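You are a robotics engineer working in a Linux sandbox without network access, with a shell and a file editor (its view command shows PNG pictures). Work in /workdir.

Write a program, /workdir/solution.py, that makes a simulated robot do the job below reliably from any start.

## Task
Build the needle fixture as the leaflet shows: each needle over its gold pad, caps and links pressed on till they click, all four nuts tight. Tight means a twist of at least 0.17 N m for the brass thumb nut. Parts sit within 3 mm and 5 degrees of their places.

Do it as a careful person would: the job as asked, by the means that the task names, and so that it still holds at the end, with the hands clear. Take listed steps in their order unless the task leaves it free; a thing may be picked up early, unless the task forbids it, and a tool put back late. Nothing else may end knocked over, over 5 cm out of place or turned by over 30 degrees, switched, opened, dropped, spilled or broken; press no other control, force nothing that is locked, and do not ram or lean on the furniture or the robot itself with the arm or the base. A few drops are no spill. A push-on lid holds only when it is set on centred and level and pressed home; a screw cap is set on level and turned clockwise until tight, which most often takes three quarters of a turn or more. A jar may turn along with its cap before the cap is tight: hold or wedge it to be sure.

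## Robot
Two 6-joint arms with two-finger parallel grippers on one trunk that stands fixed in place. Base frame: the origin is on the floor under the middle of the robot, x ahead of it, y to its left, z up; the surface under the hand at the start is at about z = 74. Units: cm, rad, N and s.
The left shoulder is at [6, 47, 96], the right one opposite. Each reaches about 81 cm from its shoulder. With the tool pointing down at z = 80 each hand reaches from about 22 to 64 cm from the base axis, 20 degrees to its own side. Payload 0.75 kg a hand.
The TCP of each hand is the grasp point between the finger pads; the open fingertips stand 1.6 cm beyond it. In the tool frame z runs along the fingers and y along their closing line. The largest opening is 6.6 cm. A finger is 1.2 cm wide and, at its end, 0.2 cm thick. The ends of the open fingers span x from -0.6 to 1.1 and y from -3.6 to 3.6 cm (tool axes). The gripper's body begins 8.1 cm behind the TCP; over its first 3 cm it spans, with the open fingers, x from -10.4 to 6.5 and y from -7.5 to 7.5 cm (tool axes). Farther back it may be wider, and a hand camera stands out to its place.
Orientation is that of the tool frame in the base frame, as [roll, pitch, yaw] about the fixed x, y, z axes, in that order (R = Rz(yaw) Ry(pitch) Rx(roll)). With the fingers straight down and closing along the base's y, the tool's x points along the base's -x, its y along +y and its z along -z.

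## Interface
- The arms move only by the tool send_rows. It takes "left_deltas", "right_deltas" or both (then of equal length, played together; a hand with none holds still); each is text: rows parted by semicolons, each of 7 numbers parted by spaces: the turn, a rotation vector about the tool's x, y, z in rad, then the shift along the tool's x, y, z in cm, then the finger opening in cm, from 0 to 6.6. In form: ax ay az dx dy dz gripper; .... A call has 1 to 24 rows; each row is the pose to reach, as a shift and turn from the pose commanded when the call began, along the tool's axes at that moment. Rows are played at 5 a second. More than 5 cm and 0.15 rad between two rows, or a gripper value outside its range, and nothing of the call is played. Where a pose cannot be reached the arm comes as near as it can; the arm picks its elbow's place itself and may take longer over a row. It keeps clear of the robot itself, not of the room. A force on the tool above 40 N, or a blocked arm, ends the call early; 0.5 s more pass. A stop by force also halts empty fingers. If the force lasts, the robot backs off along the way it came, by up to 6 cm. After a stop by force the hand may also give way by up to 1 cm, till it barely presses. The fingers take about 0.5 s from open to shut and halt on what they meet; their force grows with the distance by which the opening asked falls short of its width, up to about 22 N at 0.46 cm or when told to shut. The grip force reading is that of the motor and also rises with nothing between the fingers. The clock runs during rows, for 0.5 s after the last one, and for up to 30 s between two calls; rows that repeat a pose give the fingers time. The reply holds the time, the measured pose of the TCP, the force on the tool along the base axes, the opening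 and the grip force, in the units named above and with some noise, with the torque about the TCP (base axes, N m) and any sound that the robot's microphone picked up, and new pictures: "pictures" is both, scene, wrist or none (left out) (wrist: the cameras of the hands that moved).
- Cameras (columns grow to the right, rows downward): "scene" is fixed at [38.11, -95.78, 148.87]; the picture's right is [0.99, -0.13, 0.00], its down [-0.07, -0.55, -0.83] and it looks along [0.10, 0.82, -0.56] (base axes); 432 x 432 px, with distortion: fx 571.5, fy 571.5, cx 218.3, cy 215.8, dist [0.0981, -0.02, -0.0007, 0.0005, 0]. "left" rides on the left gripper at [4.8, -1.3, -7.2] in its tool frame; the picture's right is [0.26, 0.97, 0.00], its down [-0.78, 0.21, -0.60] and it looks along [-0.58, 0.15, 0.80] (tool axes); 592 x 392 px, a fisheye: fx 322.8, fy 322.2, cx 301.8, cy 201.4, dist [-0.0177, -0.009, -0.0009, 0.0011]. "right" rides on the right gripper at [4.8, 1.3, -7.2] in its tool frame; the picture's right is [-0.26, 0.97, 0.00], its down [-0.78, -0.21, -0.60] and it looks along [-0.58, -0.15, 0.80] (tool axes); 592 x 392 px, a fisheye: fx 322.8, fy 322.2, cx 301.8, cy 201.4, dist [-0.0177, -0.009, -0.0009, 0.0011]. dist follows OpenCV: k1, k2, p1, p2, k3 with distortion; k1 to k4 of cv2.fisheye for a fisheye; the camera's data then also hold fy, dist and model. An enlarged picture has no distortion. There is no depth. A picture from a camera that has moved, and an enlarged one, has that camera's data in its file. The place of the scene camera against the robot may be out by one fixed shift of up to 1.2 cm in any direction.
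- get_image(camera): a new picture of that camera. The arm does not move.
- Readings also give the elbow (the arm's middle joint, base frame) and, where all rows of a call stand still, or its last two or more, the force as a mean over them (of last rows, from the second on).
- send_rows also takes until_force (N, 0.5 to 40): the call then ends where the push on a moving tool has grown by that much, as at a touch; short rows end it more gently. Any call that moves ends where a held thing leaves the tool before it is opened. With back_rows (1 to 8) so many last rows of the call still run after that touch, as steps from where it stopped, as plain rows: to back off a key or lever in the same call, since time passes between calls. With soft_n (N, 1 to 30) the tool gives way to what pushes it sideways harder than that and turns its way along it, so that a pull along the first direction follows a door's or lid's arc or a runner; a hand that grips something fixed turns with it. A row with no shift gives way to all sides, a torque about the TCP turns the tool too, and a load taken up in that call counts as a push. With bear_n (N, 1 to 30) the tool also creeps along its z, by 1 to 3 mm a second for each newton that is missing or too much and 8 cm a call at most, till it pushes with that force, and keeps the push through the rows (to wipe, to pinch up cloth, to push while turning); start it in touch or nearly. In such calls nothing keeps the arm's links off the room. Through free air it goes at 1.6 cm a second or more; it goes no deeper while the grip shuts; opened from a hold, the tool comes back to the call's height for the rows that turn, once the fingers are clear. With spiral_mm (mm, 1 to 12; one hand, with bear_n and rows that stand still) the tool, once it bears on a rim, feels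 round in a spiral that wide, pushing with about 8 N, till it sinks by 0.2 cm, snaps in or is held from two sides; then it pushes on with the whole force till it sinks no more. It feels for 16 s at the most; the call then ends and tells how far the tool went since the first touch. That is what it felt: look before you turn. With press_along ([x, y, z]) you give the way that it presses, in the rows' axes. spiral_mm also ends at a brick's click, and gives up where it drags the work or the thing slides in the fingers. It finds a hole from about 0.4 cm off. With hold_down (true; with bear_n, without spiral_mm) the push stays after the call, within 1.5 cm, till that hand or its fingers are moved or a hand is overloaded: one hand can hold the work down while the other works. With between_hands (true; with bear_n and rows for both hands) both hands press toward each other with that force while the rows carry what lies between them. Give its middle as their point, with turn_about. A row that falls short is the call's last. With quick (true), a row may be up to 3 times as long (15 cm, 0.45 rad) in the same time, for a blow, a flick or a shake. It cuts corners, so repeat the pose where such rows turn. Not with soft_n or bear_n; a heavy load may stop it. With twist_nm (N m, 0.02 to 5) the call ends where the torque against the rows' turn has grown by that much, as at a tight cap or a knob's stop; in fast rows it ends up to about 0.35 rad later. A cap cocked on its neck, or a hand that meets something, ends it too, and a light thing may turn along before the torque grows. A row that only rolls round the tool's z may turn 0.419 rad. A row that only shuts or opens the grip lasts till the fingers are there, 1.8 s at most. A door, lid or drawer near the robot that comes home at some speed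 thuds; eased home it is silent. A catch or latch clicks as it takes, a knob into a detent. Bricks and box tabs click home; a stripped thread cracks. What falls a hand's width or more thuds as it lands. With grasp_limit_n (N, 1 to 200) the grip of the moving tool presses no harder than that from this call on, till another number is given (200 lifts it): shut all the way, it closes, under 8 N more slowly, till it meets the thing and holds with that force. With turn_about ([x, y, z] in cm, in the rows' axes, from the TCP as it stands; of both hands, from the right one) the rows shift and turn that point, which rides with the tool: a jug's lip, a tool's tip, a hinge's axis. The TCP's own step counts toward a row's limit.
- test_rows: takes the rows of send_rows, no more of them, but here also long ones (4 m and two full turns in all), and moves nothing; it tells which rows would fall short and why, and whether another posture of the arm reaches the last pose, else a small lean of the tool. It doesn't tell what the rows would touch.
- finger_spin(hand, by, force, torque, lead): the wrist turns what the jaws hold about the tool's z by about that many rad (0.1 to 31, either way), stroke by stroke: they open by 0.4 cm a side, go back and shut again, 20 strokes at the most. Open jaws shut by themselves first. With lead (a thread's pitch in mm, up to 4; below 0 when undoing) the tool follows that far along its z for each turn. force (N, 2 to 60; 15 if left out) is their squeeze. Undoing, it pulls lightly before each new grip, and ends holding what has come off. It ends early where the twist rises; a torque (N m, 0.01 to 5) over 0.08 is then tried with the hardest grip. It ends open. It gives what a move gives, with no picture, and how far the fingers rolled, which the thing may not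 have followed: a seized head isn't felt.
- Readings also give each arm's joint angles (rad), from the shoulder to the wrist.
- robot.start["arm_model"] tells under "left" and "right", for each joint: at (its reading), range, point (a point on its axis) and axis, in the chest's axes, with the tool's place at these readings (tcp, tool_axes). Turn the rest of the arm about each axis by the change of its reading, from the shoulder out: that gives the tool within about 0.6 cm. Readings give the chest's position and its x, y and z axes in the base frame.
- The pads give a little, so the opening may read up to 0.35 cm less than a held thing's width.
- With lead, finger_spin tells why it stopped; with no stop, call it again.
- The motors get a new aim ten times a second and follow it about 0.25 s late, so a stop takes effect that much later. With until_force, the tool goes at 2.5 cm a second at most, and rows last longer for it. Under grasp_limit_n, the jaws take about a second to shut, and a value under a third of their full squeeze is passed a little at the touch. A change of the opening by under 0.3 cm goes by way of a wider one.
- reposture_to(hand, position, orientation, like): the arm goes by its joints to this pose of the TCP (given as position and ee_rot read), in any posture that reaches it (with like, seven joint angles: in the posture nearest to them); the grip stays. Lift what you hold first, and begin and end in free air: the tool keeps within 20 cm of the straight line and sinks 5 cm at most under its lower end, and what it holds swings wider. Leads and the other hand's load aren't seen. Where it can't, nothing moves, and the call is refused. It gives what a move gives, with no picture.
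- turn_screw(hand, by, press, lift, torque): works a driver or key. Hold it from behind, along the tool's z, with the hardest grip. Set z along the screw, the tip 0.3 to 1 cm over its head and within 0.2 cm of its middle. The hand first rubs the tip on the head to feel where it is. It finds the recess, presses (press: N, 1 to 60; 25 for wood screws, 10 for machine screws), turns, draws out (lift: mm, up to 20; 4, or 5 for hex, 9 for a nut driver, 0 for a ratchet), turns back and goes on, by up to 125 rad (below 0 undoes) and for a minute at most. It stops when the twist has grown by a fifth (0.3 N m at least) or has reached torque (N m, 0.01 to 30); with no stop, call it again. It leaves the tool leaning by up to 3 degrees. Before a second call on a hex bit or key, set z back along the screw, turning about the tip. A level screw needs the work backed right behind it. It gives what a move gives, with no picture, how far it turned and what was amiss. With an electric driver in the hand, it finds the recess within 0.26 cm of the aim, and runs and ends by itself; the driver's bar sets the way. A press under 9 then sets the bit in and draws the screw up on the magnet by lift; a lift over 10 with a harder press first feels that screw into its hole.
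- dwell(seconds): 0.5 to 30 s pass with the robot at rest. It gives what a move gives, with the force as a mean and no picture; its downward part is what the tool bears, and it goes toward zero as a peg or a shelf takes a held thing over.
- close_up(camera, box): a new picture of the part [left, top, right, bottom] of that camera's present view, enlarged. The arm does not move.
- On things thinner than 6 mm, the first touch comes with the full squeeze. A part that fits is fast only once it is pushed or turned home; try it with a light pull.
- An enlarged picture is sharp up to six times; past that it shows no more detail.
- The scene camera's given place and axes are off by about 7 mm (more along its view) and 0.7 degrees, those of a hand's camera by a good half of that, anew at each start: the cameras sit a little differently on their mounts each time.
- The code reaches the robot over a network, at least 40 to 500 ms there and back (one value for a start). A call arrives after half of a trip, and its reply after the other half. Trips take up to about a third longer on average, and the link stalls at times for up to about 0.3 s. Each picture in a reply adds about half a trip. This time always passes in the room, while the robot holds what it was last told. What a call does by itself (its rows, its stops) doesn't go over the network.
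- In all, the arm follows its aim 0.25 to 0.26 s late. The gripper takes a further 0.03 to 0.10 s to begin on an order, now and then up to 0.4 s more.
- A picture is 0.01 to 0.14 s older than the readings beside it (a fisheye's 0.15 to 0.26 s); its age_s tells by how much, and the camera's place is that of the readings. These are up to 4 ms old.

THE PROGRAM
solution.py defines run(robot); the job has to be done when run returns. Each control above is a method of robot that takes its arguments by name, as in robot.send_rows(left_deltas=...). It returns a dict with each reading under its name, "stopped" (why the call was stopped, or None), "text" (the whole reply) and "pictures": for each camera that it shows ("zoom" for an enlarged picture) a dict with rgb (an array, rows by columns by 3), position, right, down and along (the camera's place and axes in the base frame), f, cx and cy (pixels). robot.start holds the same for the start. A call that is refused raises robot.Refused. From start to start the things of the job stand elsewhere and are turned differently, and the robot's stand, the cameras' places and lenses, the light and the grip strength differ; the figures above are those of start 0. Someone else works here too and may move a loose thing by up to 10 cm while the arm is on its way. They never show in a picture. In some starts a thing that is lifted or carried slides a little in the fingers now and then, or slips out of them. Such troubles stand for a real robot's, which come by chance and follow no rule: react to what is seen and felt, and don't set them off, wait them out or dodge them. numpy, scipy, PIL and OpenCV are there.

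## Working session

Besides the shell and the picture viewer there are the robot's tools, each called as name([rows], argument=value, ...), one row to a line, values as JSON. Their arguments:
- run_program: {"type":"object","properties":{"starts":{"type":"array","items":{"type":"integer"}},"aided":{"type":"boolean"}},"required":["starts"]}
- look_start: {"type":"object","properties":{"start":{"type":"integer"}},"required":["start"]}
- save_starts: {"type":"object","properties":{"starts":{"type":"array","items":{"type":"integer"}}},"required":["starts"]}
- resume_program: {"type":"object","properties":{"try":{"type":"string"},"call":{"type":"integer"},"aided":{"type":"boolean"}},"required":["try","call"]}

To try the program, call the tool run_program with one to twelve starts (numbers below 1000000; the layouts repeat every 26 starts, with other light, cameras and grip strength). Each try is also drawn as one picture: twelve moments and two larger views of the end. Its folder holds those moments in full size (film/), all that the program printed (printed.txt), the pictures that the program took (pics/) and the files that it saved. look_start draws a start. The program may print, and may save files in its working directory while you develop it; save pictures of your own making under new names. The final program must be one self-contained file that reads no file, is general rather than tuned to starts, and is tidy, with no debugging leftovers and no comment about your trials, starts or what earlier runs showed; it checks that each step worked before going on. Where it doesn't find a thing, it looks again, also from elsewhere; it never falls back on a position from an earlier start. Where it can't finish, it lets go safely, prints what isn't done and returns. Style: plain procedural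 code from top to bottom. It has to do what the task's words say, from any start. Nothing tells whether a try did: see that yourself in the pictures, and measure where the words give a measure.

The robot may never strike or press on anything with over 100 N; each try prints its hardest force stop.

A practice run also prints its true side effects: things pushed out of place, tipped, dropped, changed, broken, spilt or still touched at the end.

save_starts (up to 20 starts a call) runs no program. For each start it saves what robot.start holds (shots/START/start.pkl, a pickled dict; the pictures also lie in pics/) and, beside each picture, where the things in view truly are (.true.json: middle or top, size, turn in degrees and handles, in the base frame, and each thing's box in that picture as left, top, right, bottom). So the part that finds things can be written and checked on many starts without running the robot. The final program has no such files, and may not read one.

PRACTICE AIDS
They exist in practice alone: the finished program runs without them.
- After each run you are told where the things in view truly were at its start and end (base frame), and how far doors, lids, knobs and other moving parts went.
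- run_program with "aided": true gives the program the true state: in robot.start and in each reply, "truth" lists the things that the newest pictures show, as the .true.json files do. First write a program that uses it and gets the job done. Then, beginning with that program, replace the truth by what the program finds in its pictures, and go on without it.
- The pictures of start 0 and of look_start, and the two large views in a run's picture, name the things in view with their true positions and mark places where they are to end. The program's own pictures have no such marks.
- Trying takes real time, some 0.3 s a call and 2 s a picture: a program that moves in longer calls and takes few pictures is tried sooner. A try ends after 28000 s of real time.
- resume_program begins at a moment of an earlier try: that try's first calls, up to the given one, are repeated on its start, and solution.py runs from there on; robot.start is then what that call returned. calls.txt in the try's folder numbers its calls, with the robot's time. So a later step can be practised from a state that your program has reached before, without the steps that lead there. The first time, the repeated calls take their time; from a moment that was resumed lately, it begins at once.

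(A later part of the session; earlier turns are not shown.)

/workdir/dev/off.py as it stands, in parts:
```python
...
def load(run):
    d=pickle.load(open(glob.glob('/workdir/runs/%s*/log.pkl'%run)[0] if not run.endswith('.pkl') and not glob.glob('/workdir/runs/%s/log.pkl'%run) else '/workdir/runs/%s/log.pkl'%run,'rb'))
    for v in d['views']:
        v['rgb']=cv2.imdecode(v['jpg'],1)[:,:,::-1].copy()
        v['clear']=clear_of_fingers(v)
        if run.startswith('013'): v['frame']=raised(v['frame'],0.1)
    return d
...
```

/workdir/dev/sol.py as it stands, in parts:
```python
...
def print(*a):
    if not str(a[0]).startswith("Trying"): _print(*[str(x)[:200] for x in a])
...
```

View /workdir/pics/a.png

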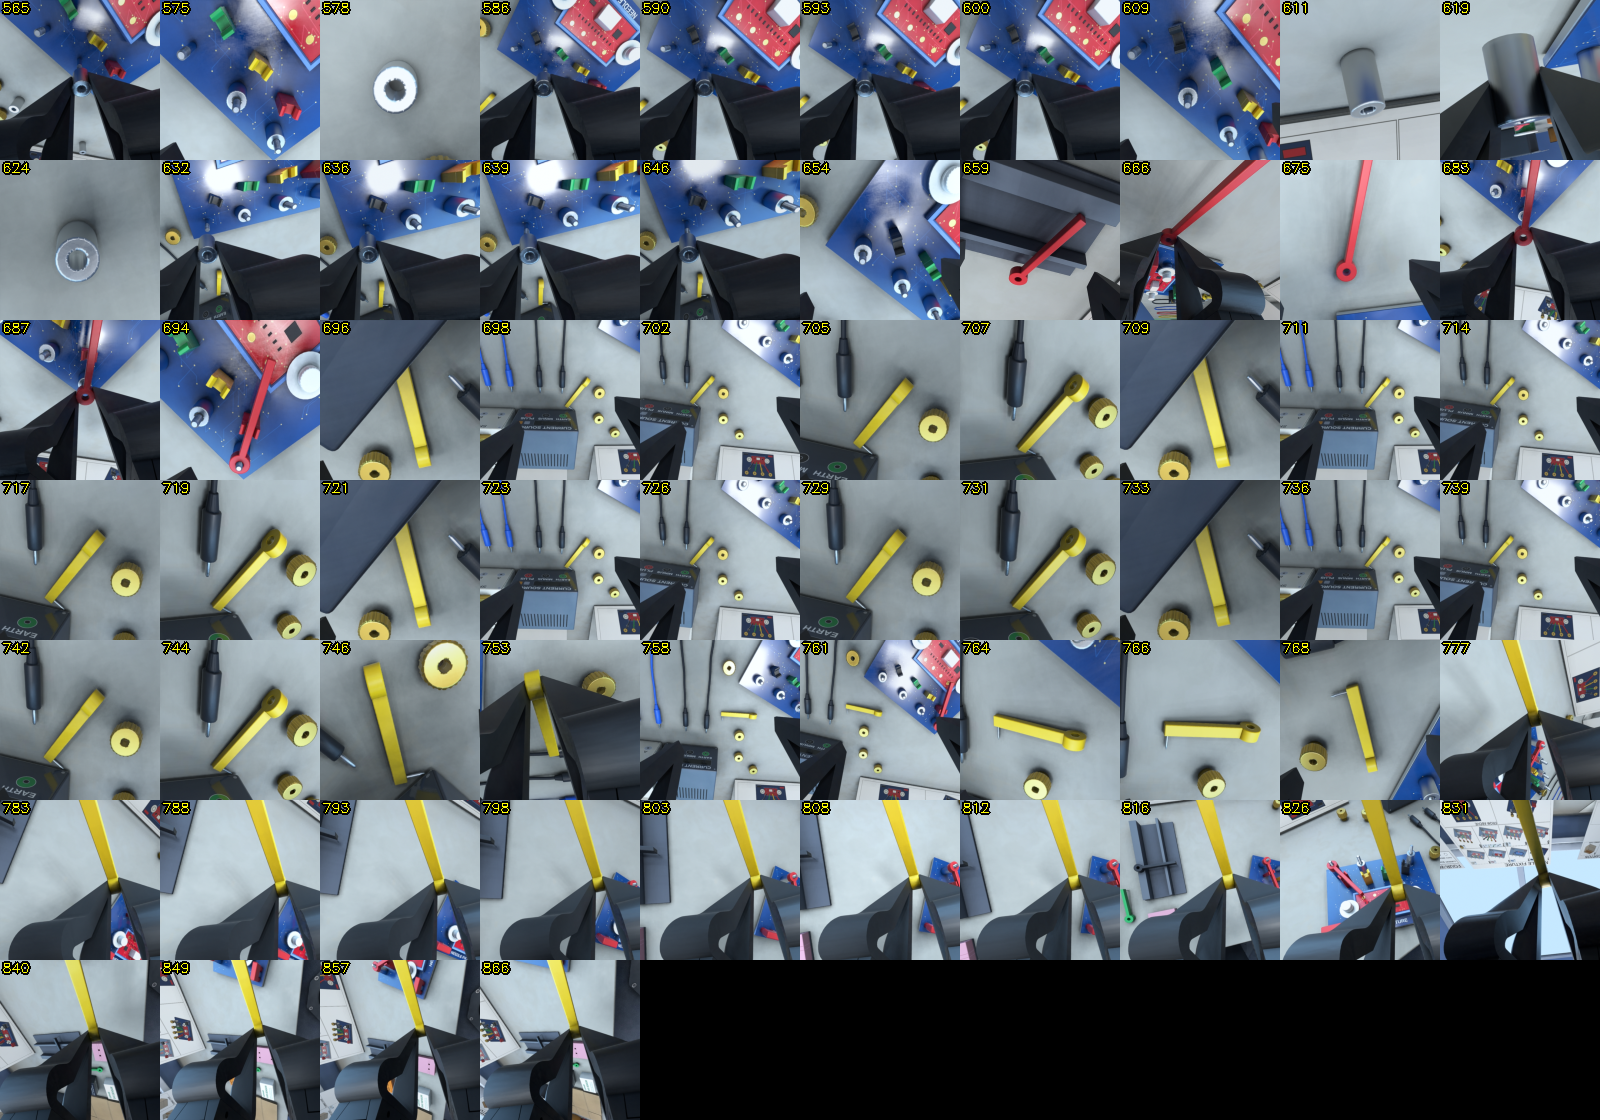

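```bash
cd /workdir; python3 - <<'E'
import json,glob,os,numpy as np
np.set_printoptions(precision=2,suppress=True)
for f in sorted(glob.glob('runs/033_start124/pics/*.json'),key=lambda f:int(os.path.basename(f).split('_')[0])):
    n=int(os.path.basename(f).split('_')[0])
    if n>=740 and 'true' not in f and 'zoom' not in f:
        p=json.load(open(f)); print(os.path.basename(f),np.array(p['position']),np.array(p['along']),np.array(p['right']))
E
sed -n 745,830p runs/033_start124/calls.txt | tr '\n' ';'; cat src/20_arm.py src/45_start.py
```

```text
740_right.json [ 45.1  -25.52 106.06] [ 0.58  0.09 -0.81] [-0.2   0.98 -0.04]
759_right.json [ 39.67 -29.73 106.12] [ 0.59  0.06 -0.81] [-0.16  0.99 -0.04]
762_right.json [ 39.77 -23.37 106.06] [ 0.57  0.15 -0.81] [-0.3   0.95 -0.03]
745 1410.3 s send_rows;746 1411.4 s send_rows;747 1411.6 s close_up;748 1413.6 s send_rows;749 1414.8 s send_rows;750 1415.8 s send_rows;751 1416.0 s close_up;752 1418.6 s send_rows;753 1424.4 s send_rows;754 1427.5 s send_rows;755 1427.7 s close_up;756 1431.8 s send_rows;757 1437.3 s send_rows;758 1442.9 s send_rows;759 1444.8 s send_rows;760 1446.1 s send_rows;761 1450.1 s send_rows;762 1455.6 s send_rows;763 1456.6 s send_rows;764 1456.8 s close_up;765 1458.4 s send_rows;766 1462.7 s send_rows;767 1468.2 s send_rows;768 1472.5 s send_rows;769 1472.7 s close_up;770 1475.9 s send_rows;771 1481.4 s send_rows;772 1486.9 s send_rows;773 1492.6 s send_rows;774 1493.7 s send_rows;775 1495.5 s send_rows;776 1501.6 s send_rows;777 1503.4 s send_rows;778 1503.6 s close_up;779 1509.4 s send_rows;780 1514.9 s send_rows;781 1520.5 s send_rows;782 1524.8 s send_rows;783 1526.5 s send_rows;784 1532.3 s send_rows;785 1535.8 s send_rows;786 1536.0 s close_up;787 1541.8 s send_rows;788 1547.3 s send_rows;789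 1552.9 s send_rows;790 1557.6 s send_rows;791 1559.4 s send_rows;792 1565.2 s send_rows;793 1569.7 s send_rows;794 1569.9 s close_up;795 1575.7 s send_rows;796 1581.4 s send_rows;797 1586.9 s send_rows;798 1591.8 s send_rows;799 1593.2 s send_rows;800 1598.9 s send_rows;801 1603.7 s send_rows;802 1603.9 s close_up;803 1609.7 s send_rows;804 1615.2 s send_rows;805 1620.8 s send_rows;806 1626.2 s send_rows;807 1627.5 s send_rows;808 1633.2 s send_rows;809 1638.0 s send_rows;810 1638.2 s close_up;811 1643.9 s send_rows;812 1649.4 s send_rows;813 1655.0 s send_rows;814 1660.5 s send_rows;815 1661.8 s send_rows;816 1663.1 s send_rows;817 1668.9 s send_rows;818 1673.1 s send_rows;819 1673.3 s close_up;820 1679.1 s send_rows;821 1684.6 s send_rows;822 1690.1 s send_rows;823 1695.5 s send_rows;824 1696.8 s send_rows;825 1702.5 s send_rows;826 1704.4 s send_rows;827 1704.6 s close_up;828 1708.6 s send_rows;829 1714.2 s send_rows;830 1719.7 s send_rows;

# ---------------------------------------------------------------- arm model

def new_arm(robot, side):
    start = robot.start
    model = start["arm_model"][side]
    chest = np.array(start["chest position"], float)
    axes = np.array(model["axis"], float)[JOINTS]
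    tool = frame(np.array(model["tcp"]) + chest, squared_up(np.transpose(model["tool_axes"])))
    picture = start["pictures"][side]
    arm = {
        "side": side, "sign": 1 if side == "left" else -1,
        "zero": np.array(model["at"])[JOINTS], "range": np.array(model["range"])[JOINTS],
        "points": np.array(model["point"])[JOINTS] + chest,
        "axes": axes / np.linalg.norm(axes, axis=1, keepdims=True),
        "tool": tool, "aim": tool, "q": np.array(model["at"])[JOINTS], "grip": OPEN,
        "lens": {key: picture[key] for key in ("f", "fy", "cx", "cy", "dist", "model")},
        "size": picture["rgb"].shape[1::-1],
        "mounts": [inv(tool) @ picture_frame(picture)],
        "errors": np.zeros(len(ERROR_SPREAD)), "sights": [],
        "width": OPEN, "held": None, "adrift": True, "clicked": False,
    }
    arm["mount"] = arm["mounts"][0]
    arm["tip"] = inv(arm["mount"]) @ frame(TIP_IN_TOOL)
    return arm


def picture_frame(picture):
    axes = np.transpose([picture["right"], picture["down"], picture["along"]])
    return frame(picture["position"], squared_up(axes))


def forward(arm, q):
    """The tool's frame as the motors read it, and its Jacobian."""
    R, t = np.eye(3), np.zeros(3)
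    axes, points = np.empty((6, 3)), np.empty((6, 3))
    for j, turn in enumerate(q - arm["zero"]):
        axis, point = arm["axes"][j], arm["points"][j]
        axes[j], points[j] = R @ axis, R @ point + t
        Q = rot(axis * turn)
        t, R = t + R @ (point - Q @ point), R @ Q
    T = frame(t, R) @ arm["tool"]
    return T, np.r_[np.cross(axes, T[:3, 3] - points).T, axes.T]


def true_camera(arm, q, errors=None):
    """The camera's true frame: joint offsets, sag, the camera's mount and the arm's foot."""
    e = arm["errors"] if errors is None else errors
    T, J = forward(arm, q + e[:6])
    sag = J @ (np.r_[0, e[17:21], 0] * J[2] / 30)
    T = frame(T[:3, 3] + sag[:3], rot(sag[3:]) @ T[:3, :3])
    lean = rot([e[15], e[16], 0])
    shoulder = arm["points"][1]
    return frame(shoulder - lean @ shoulder + e[12:15], lean) @ T @ step_frame(e[6:12]) @ arm["mount"]


def true_tip(arm, q=None):
    """The frame midway between the fingertips, with the tool's axes."""
    return true_camera(arm, arm["q"] if q is None else q) @ arm["tip"]


def rough_joints(arm, tips):
    """Joint readings, elbow up, for any number of fingertip frames, from the lengths of the links."""
    e = arm["errors"]
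    tools = tips @ inv(step_frame(e[6:12]) @ arm["mount"] @ arm["tip"])
    shoulder, elbow, wrist = arm["points"][[1, 2, 4]]
    upper, fore, hand = np.linalg.norm([elbow - shoulder, wrist - elbow, arm["tool"][:3, 3] - wrist], axis=1)
    x, y, z = np.moveaxis(tools[..., :3, 3] - tools[..., :3, 2] * hand - shoulder - e[12:15], -1, 0)
    span = np.sqrt(x * x + y * y + z * z)
    bend = np.arccos(np.clip((span ** 2 - upper ** 2 - fore ** 2) / (2 * upper * fore), -1, 1))
    tilt = np.arccos(z / span) - np.arctan2(fore * np.sin(bend), upper + fore * np.cos(bend))
    offset = np.arccos((elbow - shoulder)[2] / upper) - arm["zero"][1]
    heading = np.arctan2(y, x)
    side = np.stack([-np.sin(heading), np.cos(heading), 0 * x], axis=-1)
    sine = np.sin(tilt + bend)
    along = np.stack([sine * np.cos(heading), sine * np.sin(heading), np.cos(tilt + bend)], axis=-1)
    along, side, up = [(v[..., None] * tools[..., :3, :3]).sum(axis=-2) for v in (along, side, np.cross(along, side))]
    return np.stack([heading * arm["axes"][0, 2], tilt - offset, bend + offset,
                     arm["sign"] * np.arctan2(-side[..., 2], -up[..., 2]), np.arccos(np.clip(along[..., 2], -1, 1)),
                     arm["sign"] * np.arctan2(-along[..., 1], -along[..., 0])], axis=-1) - e[:6]


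def read_joints(arm, T, q):
    """Joint angles near q at which the motors read the tool frame T."""
    for _ in range(3):
        T0, J = forward(arm, q)
        q = q + np.linalg.solve(J, np.r_[T[:3, 3] - T0[:3, 3], rot_vector(T[:3, :3] @ T0[:3, :3].T)])
    return q


def joints_for(arm, tip, near=None):
    """Joint readings that truly put the fingertips at the frame tip, or None."""
    q = rough_joints(arm, tip) if near is None else near
    for _ in range(12 if margin_of(arm, q) > -0.3 else 0):
        T = true_tip(arm, q)
        tool, J = forward(arm, q)
        turn = rot_vector(tip[:3, :3] @ T[:3, :3].T)
        shift = tip[:3, 3] - T[:3, 3] - np.cross(turn, T[:3, 3] - tool[:3, 3])
        change = np.linalg.lstsq(J, np.r_[shift, turn], rcond=None)[0]
        q = q + change * min(1.0, 0.3 / (np.abs(change).max() + 1e-9))
        if np.abs(change).max() < 1e-4:
            return q
    return None


def margin_of(arm, q):
    """How far the joints are from their stops and from a straight elbow or wrist, in rad."""
    if q is None:
        return -1.0
    low = np.maximum(arm["range"][:, 0] + 0.08, [-9, -9, 0.55, -1.9, 0.3, -9])
    high = np.minimum(arm["range"][:, 1] - [0, 0.01, 0, 0, 0.05, 0.08], [9, 9, 9, 1.9, 9, 9])
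    return np.minimum(q - low, high - q).min(axis=-1)


# ---------------------------------------------------------------- moving

def take_reply(arm, reply):
    side = arm["side"]
    tool = frame(reply[side + "_position"], Rotation.from_euler("xyz", reply[side + "_ee_rot"]).as_matrix())
    q = np.array(reply[side + "_joint angles"])[JOINTS]
    T, J = forward(arm, q)
    miss = np.r_[tool[:3, 3] - T[:3, 3], rot_vector(tool[:3, :3] @ T[:3, :3].T), np.zeros(6)]
    weight = np.repeat([100, 1500, 1000, 1000], 3)
    arm["q"] = q + np.linalg.lstsq(np.r_[J, np.eye(6)] * weight[:, None], miss * weight, rcond=None)[0]
    arm["width"] = reply[side + "_grip_width"]
    arm["clicked"] |= "snap" in reply["text"] or "click" in reply["text"]
    arm["reply"] = reply  #D
    if reply["stopped"]:
        arm.update(aim=forward(arm, lead(arm, arm["q"], 0))[0], adrift=True)


def lead(arm, q, way):
    """The command that makes the joints pass q against friction; way runs from -1 to 1 for each."""
    lag = (LAG_LOW + LAG_HIGH) / 2 + way * (LAG_HIGH - LAG_LOW) / 2
    lag[1] *= abs(forward(arm, q)[1][2, 1])
    return q + lag


def send(robot, arm, steps, grips, **options):
    """Sends rows of a shift and a turn each; gives the reason if the call stopped early."""
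    rows = [np.r_[step[3:].round(3), step[:3].round(2), round(float(grip), 2)] for step, grip in zip(steps, grips)]
    text = ";".join(" ".join("%.3f" % value for value in row) for row in rows)
    reply = robot.send_rows(**{arm["side"] + "_deltas": text}, pictures="none", **options)
    arm["aim"] = arm["aim"] @ frame(rows[-1][3:6], rot(rows[-1][:3]))
    arm["grip"] = rows[-1][6]
    take_reply(arm, reply)
    return reply["stopped"]


def play(robot, arm, commands, grip=None):
    """Sends joint commands, with more rows between those that lie far apart."""
    poses = [arm["aim"]]
    for q in commands:
        last, pose = poses[-1], forward(arm, q)[0]
        gap = frame_step(inv(last) @ pose)
        count = int(max(np.linalg.norm(gap[:3]) / 4.6, np.linalg.norm(gap[3:]) / 0.143)) + 1
        poses += [blend(last, pose, i / count) for i in range(1, count)] + [pose]
    for first in range(1, len(poses), 24):
        steps = [frame_step(inv(arm["aim"]) @ pose) for pose in poses[first:first + 24]]
        stopped = send(robot, arm, steps, [arm["grip"] if grip is None else grip] * len(steps))
        if stopped:
            raise RuntimeError(stopped)


def take_command(robot, arm, q):
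    """Commands a pose outright, so that the rows that follow start from a known one."""
    T = forward(arm, lead(arm, q, 0))[0]
    angles = Rotation.from_matrix(T[:3, :3]).as_euler("xyz")
    reply = robot.reposture_to(hand=arm["side"], position=T[:3, 3].tolist(), orientation=angles.tolist(),
                               like=np.insert(q, 2, 0).tolist())
    arm.update(aim=T, adrift=False)
    take_reply(arm, reply)


def commands_along(arm, path, stride, swing=0.13):
    """Rows through the joint path, no longer than stride (cm) and swing (rad)."""
    out = []
    for a, b in zip(path, path[1:]):
        frames = [forward(arm, a + (b - a) * t)[0] for t in np.linspace(0, 1, 5)]
        steps = np.array([frame_step(inv(A) @ B) for A, B in zip(frames, frames[1:])])
        shift, turn = np.linalg.norm(steps[:, :3], axis=1).max(), np.linalg.norm(steps[:, 3:], axis=1).max()
        count = int(np.ceil(max(4 * shift / stride, 4 * turn / swing, 1e-6)))
        way = np.clip((b - a) / 0.002, -1, 1)
        out += [lead(arm, a + (b - a) * (i + 1) / count, way) for i in range(count)]
    return out


def follow(robot, arm, path, stride=4.0, grip=None):
    """Moves from where the arm is through the joint path, and eases off at its end."""
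    commands = commands_along(arm, [arm["q"]] + list(path), stride)
    eased = (commands[-1] + lead(arm, path[-1], 0)) / 2
    play(robot, arm, commands + [commands[-1], eased], grip)


# ---------------------------------------------------------------- getting about

def heading_to(arm, point):
    offset = np.asarray(point)[:2] - arm["points"][1, :2]
    return np.arctan2(offset[1], offset[0])


def reach_to(arm, point):
    return np.linalg.norm(np.asarray(point)[:2] - arm["points"][1, :2])


def viewpoint(arm, target, distance, ahead, lean=0.0, turn=0.0, roll=0.0):
    """The fingertips' frame from which the camera sees target so far off, at an angle ahead of the fingers."""
    hand = hand_frame((0, 0, 0), heading_to(arm, target) + turn, lean) @ frame(R=rot([roll, 0, 0]))
    camera = inv(arm["tip"])[:3, 3]
    way = np.array([-np.sin(ahead), -camera[1] / 10, np.cos(ahead)])
    return shifted(hand, target - hand[:3, :3] @ (camera + distance * way))


def straight_path(arm, q, tip):
    """Joint angles along the straight line from where q puts the fingertips to the frame tip."""
    start, path = true_tip(arm, q), []
    step = frame_step(inv(start) @ tip)
    count = int(max(np.linalg.norm(step[:3]) / 2.5, np.linalg.norm(step[3:]) / 0.2)) + 1
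    for t in np.linspace(0, 1, count + 1)[1:]:
        q = joints_for(arm, blend(start, tip, t), q)
        if margin_of(arm, q) < -0.25:
            raise RuntimeError("out of the %s arm's reach" % arm["side"])
        path.append(q)
    return path


def glide(robot, arm, tip, stride=2.5, grip=None):
    follow(robot, arm, straight_path(arm, arm["q"], tip), stride, grip)


def lifted(tip):
    return raised(tip, max(0.0, CARRY - tip[2, 3]))


def way_up(arm, q):
    """Joint angles that take the fingertips to carrying height: straight up, or from the shoulder at full stretch."""
    path = [q]
    while true_tip(arm, path[-1])[2, 3] < CARRY - 0.05:
        tip = true_tip(arm, path[-1])
        higher = joints_for(arm, raised(tip, min(2.5, CARRY - tip[2, 3])), path[-1])
        path.append(higher if margin_of(arm, higher) > -0.15 else path[-1] - [0, 0.03, 0, 0, 0, 0])
    return path


def lowered(arm, q, tops):
    """Joint angles under q at which the hand and its part just clear the heights in tops."""
    tip, held = true_tip(arm, q), arm["held"]
    points = apply(tip, np.r_[hand_points()[0], apply(held["pose"], body_of(SHAPES[held["kind"]]))])
    spare = (points[:, 2] - TABLE - tops[cells_of(points)]).min()
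    lower = joints_for(arm, raised(tip, -max(0.0, spare)), q)
    return lower if margin_of(arm, lower) > -0.1 else q


def move_over(robot, arm, tip, grip=None, tops=None):
    """Goes up, across and down to tip; with a map of heights to clear, no higher than it must."""
    end = joints_for(arm, tip)
    if margin_of(arm, end) < -0.25:
        raise RuntimeError("out of the %s arm's reach" % arm["side"])
    up, down = way_up(arm, arm["q"]), way_up(arm, end)[::-1]
    if arm["adrift"]:
        follow(robot, arm, up)
        take_command(robot, arm, arm["q"])
        up = [arm["q"]]
    spacing = 0.5 if tops is None else [0.06, 0.08, 0.1, 0.25, 0.25, 0.25]
    count = int(np.abs((down[0] - up[-1]) / spacing).max()) + 2
    across = [way_up(arm, q)[-1] for q in np.linspace(up[-1], down[0], count)]
    path = up + across[1:-1] + down if tops is None else [lowered(arm, q, tops) for q in across] + [end]
    follow(robot, arm, path, 4.0, grip)


def home_of(arm):
    place = np.array([28, 38 * arm["sign"], 98])
    return hand_frame(place, heading_to(arm, place))


def send_home(robot, arms):
    for arm in arms:
        if np.linalg.norm((true_tip(arm) - home_of(arm))[:3, 3]) > 5:
            move_over(robot, arm, home_of(arm))
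            arm["adrift"] = True


def call_on(robot, bench, arm):
    """Gets the other arm out of this one's way."""
    send_home(robot, [other for other in bench["arms"] if other is not arm])
    return arm


def nearest_arm(bench, point):
    return min(bench["arms"], key=lambda arm: reach_to(arm, point))


def view_from(robot, arm, target, distance, ahead, lean=0.0, turn=0.0, roll=0.0):
    """Takes the camera to a viewpoint, leaning further if it is out of reach."""
    for more in np.radians([0, 8, 16, 24, 32, 40, 48]):
        tip = viewpoint(arm, target, distance, ahead, lean + more, turn, roll)
        tip = lifted(tip)
        if margin_of(arm, joints_for(arm, tip)) > 0.02:
            move_over(robot, arm, tip, OPEN)
            return True
    return False


# ---------------------------------------------------------------- finding the base, and each arm's errors

def start_view(robot, arm):
    picture = robot.start["pictures"][arm["side"]]
    return new_view(picture, arm, picture_frame(picture))


def scene_view(picture):
    view = {key: picture[key] for key in ("rgb", "f", "cx", "cy")}
    clear = np.pad(np.ones(np.subtract(view["rgb"].shape[:2], 2), np.float32), 1)
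    return dict(view, frame=picture_frame(picture), clear=clear)


def add_sight(bench, arm, view, rough=False):
    sight = sight_plate(view, bench["plate"], rough)
    if sight is not None:
        arm["sights"].append(dict(sight, plate=bench["plate"]))
    return sight


def locate_base(robot, bench, arm, guess):
    """Finds the base near guess by its colour, or where it was last, and makes sure of it by its dots."""
    for distance, lean, turn in ((36, 0.0, 0.0), (32, 0.3, -0.4), (40, 0.2, 0.4)):
        if not view_from(robot, arm, guess, distance, 0.55, lean, turn):
            continue
        plates = [plate for plate in (find_plate([look(robot, arm)], guess), bench["plate"]) if plate is not None]
        if not plates:
            continue
        guess = plates[0][:3, 3]
        view = look(robot, arm, plate_corners(plates[0]))
        for turn, plate in product(np.radians([0, 15, -15, 180, 90, -90]), plates):
            sight = sight_plate(view, plate @ frame(R=rot_z(turn)), rough=True)
            if sight is not None:
                seen = view["frame"] @ inv(sight["frame"])
                bench["plate"] = flat_frame(seen[0, 3], seen[1, 3], PLATE_TOP, yaw_of(seen))
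                arm["sights"].append(dict(sight, plate=bench["plate"]))
                refit(bench, arm, True)
                return True
    return False


def calibrate(robot, bench, arm, move_plate, count):
    """Looks at the base from several sides and fits the arm's errors to what is seen; gives the views that counted."""
    views = []
    for pose in CALIBRATION_VIEWS:
        if len(views) < count and view_from(robot, arm, bench["plate"][:3, 3], *pose):
            view = look(robot, arm, plate_corners(bench["plate"], -1.0))
            if add_sight(bench, arm, view, rough=len(arm["sights"]) < 3) or add_sight(bench, arm, view, rough=True):
                views.append(view)
                refit(bench, arm, move_plate)
    return views


def look_down(robot, arm, target, turn=0.0):
    """A wide picture of the table round target, or None if the arm can't get over it."""
    target = np.r_[target[:2], TABLE]
    if not view_from(robot, arm, target, 34, 0.33, 0.0, turn):
        return None
    return dict(look(robot, arm, [target], least=140), target=target)
```

View /workdir/runs/033_start124/film.png

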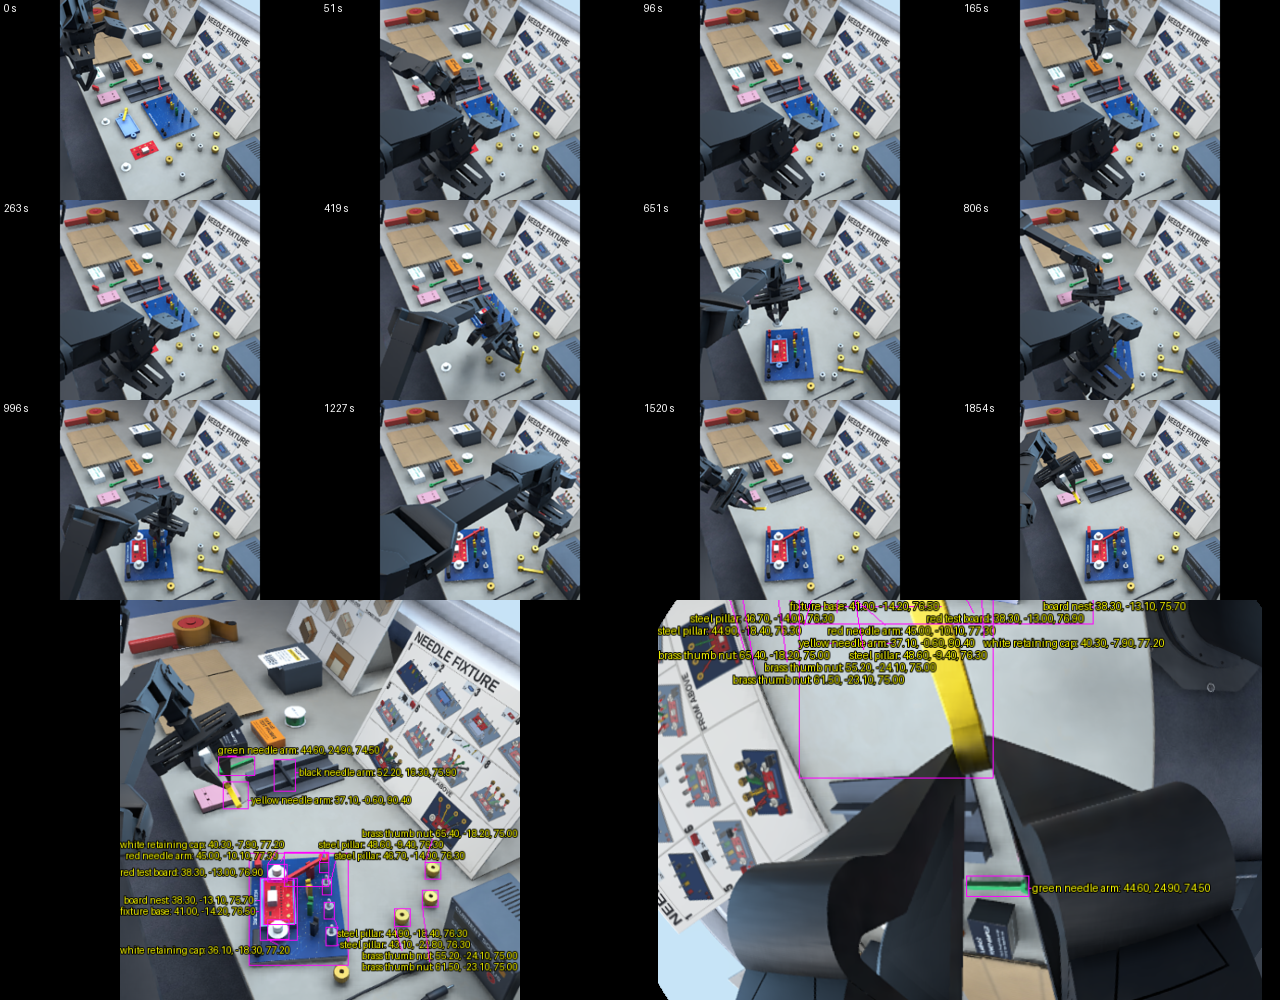

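```bash
cd /workdir; python3 - <<'E'
import json,glob,os,numpy as np
np.set_printoptions(precision=2,suppress=True)
for f in sorted(glob.glob('runs/033_start124/pics/*.json'),key=lambda f:int(os.path.basename(f).split('_')[0])):
    n=int(os.path.basename(f).split('_')[0])
    if n>=764 and 'true' not in f:
        p=json.load(open(f)); print(os.path.basename(f),np.array(p['position']),np.array(p['along']),np.array(p['right']), p.get('clock'))
print(p.keys())
E
sed -n 700,760p runs/033_start124/calls.txt | tr '\n' ';'; cat dev/g3.py; cat dev/hook.py; cat src/30_camera.py
```

```text
764_zoom.json [ 41.27 -20.07  94.55] [ 0.68 -0.09 -0.72] [-0.21  0.92 -0.32] None
766_zoom.json [ 41.28 -35.87  92.18] [ 0.66  0.49 -0.57] [-0.33  0.87  0.37] None
768_zoom.json [ 50.05 -34.69  89.02] [ 0.07  0.74 -0.66] [-0.99  0.13  0.04] None
777_zoom.json [41.43  7.27 90.47] [ 0.41 -0.67 -0.62] [ 0.56 -0.35  0.75] None
783_zoom.json [44.34  6.81 93.43] [ 0.18 -0.56 -0.81] [ 0.24 -0.77  0.59] None
788_zoom.json [44.47  5.95 93.24] [ 0.14 -0.52 -0.84] [ 0.16 -0.83  0.54] None
793_zoom.json [44.47  5.69 93.72] [ 0.12 -0.5  -0.86] [ 0.12 -0.85  0.51] None
798_zoom.json [44.79  4.73 92.91] [ 0.08 -0.44 -0.89] [ 0.04 -0.89  0.45] None
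803_zoom.json [44.87  4.04 93.24] [ 0.06 -0.38 -0.92] [-0.05 -0.93  0.38] None
808_zoom.json [44.5   3.29 92.8 ] [ 0.03 -0.33 -0.94] [-0.14 -0.94  0.32] None
812_zoom.json [45.06  2.44 92.83] [ 0.01 -0.29 -0.96] [-0.19 -0.94  0.28] None
816_zoom.json [ 41.35   4.46 100.72] [ 0.05 -0.17 -0.98] [-0.18 -0.97  0.16] None
826_zoom.json [ 29.91 -10.24  95.06] [ 0.32 -0.22 -0.92] [-0.55 -0.84  0.01] None
831_zoom.json [26.93 12.05 90.8 ] [0.89 0.08 0.46] [-0.09  1.    0.  ] None
840_zoom.json [30.9   2.15 95.53] [ 0.4   0.49 -0.77] [-0.92  0.18 -0.36] None
849_zoom.json [29.14  1.2  98.59] [ 0.39  0.4  -0.83] [-0.91  0.05 -0.4 ] None
857_zoom.json [28.86 -0.12 97.9 ] [ 0.38  0.36 -0.85] [-0.91 -0.02 -0.42] None
866_zoom.json [28.38 -0.01 96.16] [ 0.41  0.53 -0.74] [-0.91  0.16 -0.39] None
874_zoom.json [27.9  -0.08 95.02] [ 0.43  0.61 -0.66] [-0.9   0.25 -0.36] None
883_zoom.json [28.33 -0.79 96.27] [ 0.41  0.5  -0.76] [-0.91  0.12 -0.4 ] None
892_zoom.json [ 32.11   3.03 110.98] [ 0.42 -0.09 -0.9 ] [-0.01 -1.    0.1 ] None
902_zoom.json [30.7  0.1 99.5] [ 0.39  0.38 -0.84] [-0.92  0.08 -0.39] None
906_zoom.json [29.73  0.16 96.49] [ 0.42  0.49 -0.76] [-0.91  0.2  -0.37] None
915_zoom.json [29.83  0.71 96.67] [ 0.42  0.48 -0.77] [-0.91  0.18 -0.38] None
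923_zoom.json [29.64  2.93 98.28] [ 0.45  0.54 -0.71] [-0.89  0.27 -0.36] None
927_zoom.json [29.74 -0.75 99.28] [ 0.42  0.48 -0.77] [-0.91  0.19 -0.38] None
dict_keys(['position', 'right', 'down', 'along', 'f', 'cx', 'cy', 'age_s'])
700 1344.2 s send_rows;701 1344.4 s close_up;702 1344.8 s get_image;703 1349.0 s send_rows;704 1349.3 s close_up;705 1352.3 s send_rows;706 1352.5 s close_up;707 1357.1 s send_rows;708 1357.3 s close_up;709 1359.1 s send_rows;710 1361.4 s send_rows;711 1363.3 s send_rows;712 1370.5 s send_rows;713 1372.3 s send_rows;714 1378.0 s send_rows;715 1379.7 s send_rows;716 1379.9 s close_up;717 1381.1 s send_rows;718 1382.5 s send_rows;719 1383.7 s send_rows;720 1385.6 s send_rows;721 1386.6 s send_rows;722 1386.8 s close_up;723 1388.3 s send_rows;724 1389.5 s send_rows;725 1390.6 s send_rows;726 1391.5 s send_rows;727 1391.7 s close_up;728 1393.3 s send_rows;729 1394.3 s send_rows;730 1395.3 s send_rows;731 1396.2 s send_rows;732 1396.4 s close_up;733 1398.0 s send_rows;734 1399.2 s send_rows;735 1400.2 s send_rows;736 1401.1 s send_rows;737 1401.3 s close_up;738 1403.3 s send_rows;739 1404.6 s send_rows;740 1405.5 s send_rows;741 1406.5 s send_rows;742 1406.7 s close_up;743 1408.2 s send_rows;744 1409.4 s send_rows;745 1410.3 s send_rows;746 1411.4 s send_rows;747 1411.6 s close_up;748 1413.6 s send_rows;749 1414.8 s send_rows;750 1415.8 s send_rows;751 1416.0 s close_up;752 1418.6 s send_rows;753 1424.4 s send_rows;754 1427.5 s send_rows;755 1427.7 s close_up;756 1431.8 s send_rows;757 1437.3 s send_rows;758 1442.9 s send_rows;759 1444.8 s send_rows;760 1446.1 s send_rows;from off import *
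import zlib, sol
def snap(d,c):
    k=max(k for k in d['snap'] if k!='ready' and k<=c); b=pickle.loads(zlib.decompress(d['snap'][k])); b.setdefault('tried',[]); return b
def replay_inspect(run,call,kind,pose=None):
    d=load(run); b=snap(d,call)
    vs=[v for v in d['views'] if v['tag']=='inspect' and call-6<=v['call']<=call][-2:]
    it=iter(vs); sol.view_from=lambda *a,**k: True; sol.look_at=lambda *a,**k: next(it); sol.call_on=lambda r,b,a:a
    return d,b,vs
if __name__=='__main__':
    ims=[]
    for run,call,kind,c,rest in (('026_start38',375,'red link',(36.1,9,74.5),1),('026_start42',378,'red link',(41.7,28.3,75.5),0),('026_start44',465,'black link',(38.9,.1,74.5),1),('026_start58',215,'board',(45.5,1.4,74.8),0)):
        d,b,vs=replay_inspect(run,call,kind); sh=SHAPES[kind]
        sp=sorted(spot(vs[0],sh,sh['rests'][rest],np.array(c),1.5),key=lambda s:-s[0])
        g=sp[0][1] if sp else shifted(resting(sh,sh['rests'][rest]),[c[0],c[1],0])
        t=time.time(); f=sol.inspect(None,b,dict(kind=kind,pose=g,merit=0.4))
        print(run,kind,round(f['merit'],2),round(f['weakest'],2),place_of(f).round(1),f['pose'][2,:3].round(2),'%.1fs'%(time.time()-t))
        for v in vs:
            k=cut_out(v,place_of(f),radius_of(sh)+1.5,150/(radius_of(sh)+1.5)); k['rgb']=k['rgb'].clip(0,255).astype(np.uint8)
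            ims.append(dots_on(k,edges_from(sh,f['pose'],k['frame'][:3,3]))[:298,:298])
        b['parts']=[p for p in b['parts'] if p['kind']!=kind]+[f]; r=relay_way(b,f); print('   relay',round(r[0],1),r[1]['side'],None if r[2] is None else (r[2]['width'],r[2]['cost']))
    show(ims,4)


import resource, pickle, time, traceback, copy
np.set_printoptions(precision=2, suppress=True, linewidth=250)
LOG = []
TAG = [""]
TIMES = {}
NOTES = []
BENCH = []
SPY = []
SNAP = {}
T0 = time.time()
class Spy:
    def __init__(self, robot):
        self._r = robot; self.start = robot.start; self.Refused = robot.Refused; self.last = robot.start; self.calls = 0
    def __getattr__(self, name):
        f = getattr(self._r, name)
        def g(**k):
            if time.time() - T0 > LIMIT[0]: raise TimeoutError("time")
            t = time.time(); r = f(**k); self.last = r; self.calls += 1
            e = TIMES.setdefault(name, [0, 0.0]); e[0] += 1; e[1] += time.time() - t
            for l in r["text"].split("\n"):
                if l.startswith("heard"): note("   ", l)
            return r
        return g
LIMIT = [7000]
def note(*a):
    NOTES.append("%4d %4d " % (SPY[0].calls if SPY else 0, time.time() - T0) + " ".join(str(x) for x in a))
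SENT = []
_send = send
def send(robot, arm, steps, grips, **o):
    aim = arm["aim"] @ step_frame(np.array(steps[-1], float)); r = _send(robot, arm, steps, grips, **o); s = arm["side"]
    SENT.append(dict(call=robot.calls, side=s, tag=TAG[0], q=arm["q"], cmd=read_joints(arm, aim, arm["q"]), tip=true_tip(arm), w=arm["width"], stopped=r,
                     F=np.r_[arm["reply"][s + "_contact_force"], arm["reply"][s + "_moment"]]))
    return r
_print = print
def print(*a):
    if not str(a[0]).startswith("Trying"): _print(*[str(x)[:200] for x in a])
_look = look
def look(robot, arm, *a, **k):
    view = _look(robot, arm, *a, **k)
    rec = {x: y for x, y in view.items() if x not in ("smooth", "rgb", "clear")}
    rec.update(jpg=cv2.imencode(".jpg", view["rgb"][:, :, ::-1], [cv2.IMWRITE_JPEG_QUALITY, 93])[1], side=arm["side"], tag=TAG[0], n=len(LOG),
               truth=robot.last.get("truth"), call=robot.calls, held=copy.deepcopy(arm["held"]), plate=np.array(np.eye(4) if BENCH[0]["plate"] is None else BENCH[0]["plate"]))
    view["n"] = len(LOG)
    LOG.append(rec)
    return view
_look_down = look_down
def look_down(robot, arm, target, turn=0.0):
    view = _look_down(robot, arm, target, turn)
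    if view is not None: LOG[-1]["target"] = target
    return view
NAME={'board nest':'nest','red test board':'board','steel pillar':'pillar','white retaining cap':'cap','brass thumb nut':'nut'}
def kind_of(n): return NAME.get(n,n.replace('needle ','').replace('supply ',''))
def truth_of(robot, kind):
    th = robot.last.get("truth") or []
    b = [t for t in th if t["name"] == "fixture base"]
    if not b: return ""
    P = inv(flat_frame(b[0]["centre"][0], b[0]["centre"][1], 75.1, np.radians(b[0]["yaw"] + 90)))
    out = [apply(P, t["centre"]).round(2) for t in th if kind_of(t["name"]) == kind]
    return "truth " + " ".join(str(c) for c in out if abs(c[0]) < 9 and abs(c[1]) < 11)
def st(arm):
    r = arm["reply"]; s = arm["side"]
    return "w %.2f F %s Mz %.2f %s" % (arm["width"], np.array(r[s + "_contact_force"]).round(0), r[s + "_moment"][2], (r["stopped"] or "")[:60])
def plain(bench):
    return copy.deepcopy(dict(bench, arms=[{k: v for k, v in a.items() if k != "reply"} for a in bench["arms"]]))
import zlib
def checkpoint(bench):
    if SPY: SNAP[SPY[0].calls] = zlib.compress(pickle.dumps(plain(bench)), 3)
def snapshot(bench):
    SNAP["ready"] = plain(bench)
_run = run
def run(robot):
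    robot = Spy(robot); SPY.append(robot)
    try:
        _run(robot)
    except Exception:
        note("CRASH", traceback.format_exc()); print("CRASH", traceback.format_exc()[-400:])
    print("troubles", sum("TROUBLE" in n for n in NOTES), "cpu", round(time.process_time()), "wall", round(time.time() - T0), "MB", resource.getrusage(0).ru_maxrss // 1024)
    open("notes.txt", "w").write("\n".join(NOTES) + "\n")
    pickle.dump(dict(views=LOG, bench=plain(BENCH[0]), snap=SNAP, sent=SENT, truth=robot.start.get("truth")), open("log.pkl", "wb"))


# ---------------------------------------------------------------- pictures

def project(view, points):
    """Pixels of points given in the frame in which view["frame"] is the camera."""
    T = view["frame"]
    X = (np.atleast_2d(points) - T[:3, 3]) @ T[:3, :3]
    if view.get("model") == "fisheye":
        radius = np.hypot(X[:, 0], X[:, 1]) + 1e-9
        angle = np.arctan2(radius, X[:, 2])
        bent = np.polyval(np.r_[view["dist"][::-1], 1], np.minimum(angle, 1.3) ** 2) * angle
        plane = X[:, :2] * (bent / radius)[:, None]
    else:
        plane = X[:, :2] / np.maximum(X[:, 2:], 1e-3)
    return plane * [view["f"], view.get("fy", view["f"])] + [view["cx"], view["cy"]]


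def seen_from(view, T):
    return dict(view, frame=T)


def inside(view, pixels, border=4):
    height, width = view["rgb"].shape[:2]
    return (pixels.min(axis=-1) > border) & (pixels[..., 0] < width - border) & (pixels[..., 1] < height - border)


def sample(image, pixels):
    pixels = np.clip(pixels, -1e4, 1e4).astype(np.float32)
    return cv2.remap(image, pixels[..., 0], pixels[..., 1], cv2.INTER_LINEAR, borderMode=cv2.BORDER_REPLICATE)


def look(robot, arm, points=None, least=50):
    """A picture from the hand's camera, enlarged to hold the given points."""
    if points is None:
        picture = robot.get_image(camera=arm["side"])["pictures"][arm["side"]]
    else:
        pixels = project(dict(arm["lens"], frame=true_camera(arm, arm["q"])), points)
        size = np.array(arm["size"])
        pixels = np.clip(pixels, 0, size)
        half = np.clip(np.ptp(pixels, axis=0).max() / 2, least, size.min() / 2 - 1)
        middle = np.clip((pixels.min(axis=0) + pixels.max(axis=0)) / 2, half, size - half)
        box = np.r_[middle - half, middle + half].round().astype(int).tolist()
        picture = robot.close_up(camera=arm["side"], box=box)["pictures"]["zoom"]
    read = picture_frame(picture)
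    if len(arm["mounts"]) < 8:
        arm["mounts"].append(inv(forward(arm, arm["q"])[0]) @ read)
        arm["mount"] = frame(np.median([T[:3, 3] for T in arm["mounts"]], axis=0),
                             squared_up(sum(T[:3, :3] for T in arm["mounts"])))
    arm["q"] = read_joints(arm, read @ inv(arm["mount"]), arm["q"])
    return new_view(picture, arm, true_camera(arm, arm["q"]))


def new_view(picture, arm, camera):
    view = {key: picture[key] for key in ("rgb", "f", "fy", "cx", "cy", "dist", "model") if key in picture}
    view.update(read=picture_frame(picture), q=arm["q"], frame=camera, tip=arm["tip"], width=arm["width"])
    view["clear"] = clear_of_fingers(view)
    return view


def finger_points(points, side, width):
    return np.array(points) * [1, side, 1] + [0, side * width / 2, 0]


def clear_of_fingers(view):
    """For each pixel, the angle to the nearest finger or border of the picture."""
    mask = np.zeros(view["rgb"].shape[:2], np.uint8)
    own = seen_from(view, inv(view["tip"]))
    for side in (-1, 1):
        for hull in FINGER_HULLS:
            corners = finger_points(hull, side, view["width"])
            cloud = corners[:, None] + np.linspace(0, 1, 6)[:, None, None, None] * (corners - corners[:, None])
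            pixels = np.clip(project(own, cloud.reshape(-1, 3)), -4000, 4000)
            cv2.fillConvexPoly(mask, cv2.convexHull(pixels.astype(np.int32)), 1)
    mask[[0, -1]] = mask[:, [0, -1]] = 1
    return cv2.distanceTransform(1 - mask, cv2.DIST_L2, 3) / view["f"]


def shown(view, pixels, margin=0.012):
    return sample(view["clear"], pixels if pixels.ndim == 3 else pixels[None]).reshape(pixels.shape[:-1]) > margin


def softened(view, blur):
    return cv2.GaussianBlur(view["rgb"].astype(np.float32), (0, 0), blur)


def cut_out(view, centre, radius, scale):
    """The view turned to centre and cut to radius around it, at scale pixels a cm."""
    eye = view["frame"][:3, 3]
    distance = np.linalg.norm(centre - eye)
    along = (centre - eye) / distance
    down = np.cross(along, view["frame"][:3, 0])
    down /= np.linalg.norm(down)
    half = int(radius * scale)
    cut = {"frame": frame(eye, np.c_[np.cross(down, along), down, along]),
           "f": scale * distance, "cx": half, "cy": half}
    v, u = np.mgrid[-half:half + 1, -half:half + 1] / scale
    pixels = project(view, apply(cut["frame"], np.c_[u.ravel(), v.ravel(), np.full(u.size, distance)]))
    pixels = pixels.reshape(u.shape + (2,))
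    shrink = np.linalg.norm(pixels[half, half + 1] - pixels[half, half])
    cut["rgb"] = sample(softened(view, 0.3 + 0.4 * shrink), pixels)
    cut["clear"] = sample(view["clear"], pixels)
    cut["clear"][[0, -1]] = cut["clear"][:, [0, -1]] = 0
    return dict(cut, smooth=softened(cut, 0.7), least=view.get("least", 0.8))


def from_above(view, low, high, z, scale):
    """The picture laid on the level plane at z; rows run along x and columns along y."""
    x, y = np.meshgrid(np.arange(low[0], high[0], 1 / scale), np.arange(low[1], high[1], 1 / scale), indexing="ij")
    pixels = project(view, np.c_[x.ravel(), y.ravel(), np.full(x.size, z)]).reshape(x.shape + (2,))
    return sample(view["rgb"], pixels), pixels


def line(a, b, spacing=0.15, trim=0.06):
    """Points along an edge, each with its direction."""
    a, b = np.array(a, float), np.array(b, float)
    length = np.linalg.norm(b - a)
    t = np.linspace(trim / length, 1 - trim / length, max(2, int(length / spacing)))[:, None]
    return np.c_[a + (b - a) * t, np.tile((b - a) / length, (len(t), 1))]


def find_edges(view, edges, reach):
    """For each model point, the best edge in the picture within reach pixels across it."""
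    pixels = project(view, edges[:, :3])
    along = project(view, edges[:, :3] + 0.01 * edges[:, 3:]) - pixels
    along /= np.linalg.norm(along, axis=1, keepdims=True) + 1e-12
    across = np.c_[-along[:, 1], along[:, 0]]
    offsets = np.arange(-reach - 2, reach + 2.1, 0.5)
    spots = pixels[:, None] + offsets[:, None] * across[:, None]
    profile = sum(sample(view["smooth"], spots + k * along[:, None]) for k in (-1.5, 0, 1.5)) / 3
    slope = np.linalg.norm(profile[:, 4:] - profile[:, :-4], axis=2) / np.sqrt(40 + profile[:, 2:-2].mean(axis=2))
    offsets, middle = offsets[3:-3], slope[:, 1:-1]
    peak = (middle >= slope[:, 2:]) & (middle > slope[:, :-2])
    best = (np.sqrt(middle) * peak * np.exp(-0.5 * (offsets / reach) ** 2)).argmax(axis=1)
    rows = np.arange(len(best))
    before, top, after = slope[rows, best], slope[rows, best + 1], slope[rows, best + 2]
    offset = offsets[best] + 0.25 * (after - before) / (2 * top - before - after + 1e-6) * peak[rows, best]
    found = peak[rows, best] & (top > EDGE_SLOPE) & inside(view, pixels)
    return pixels + offset[:, None] * across, across, found
```

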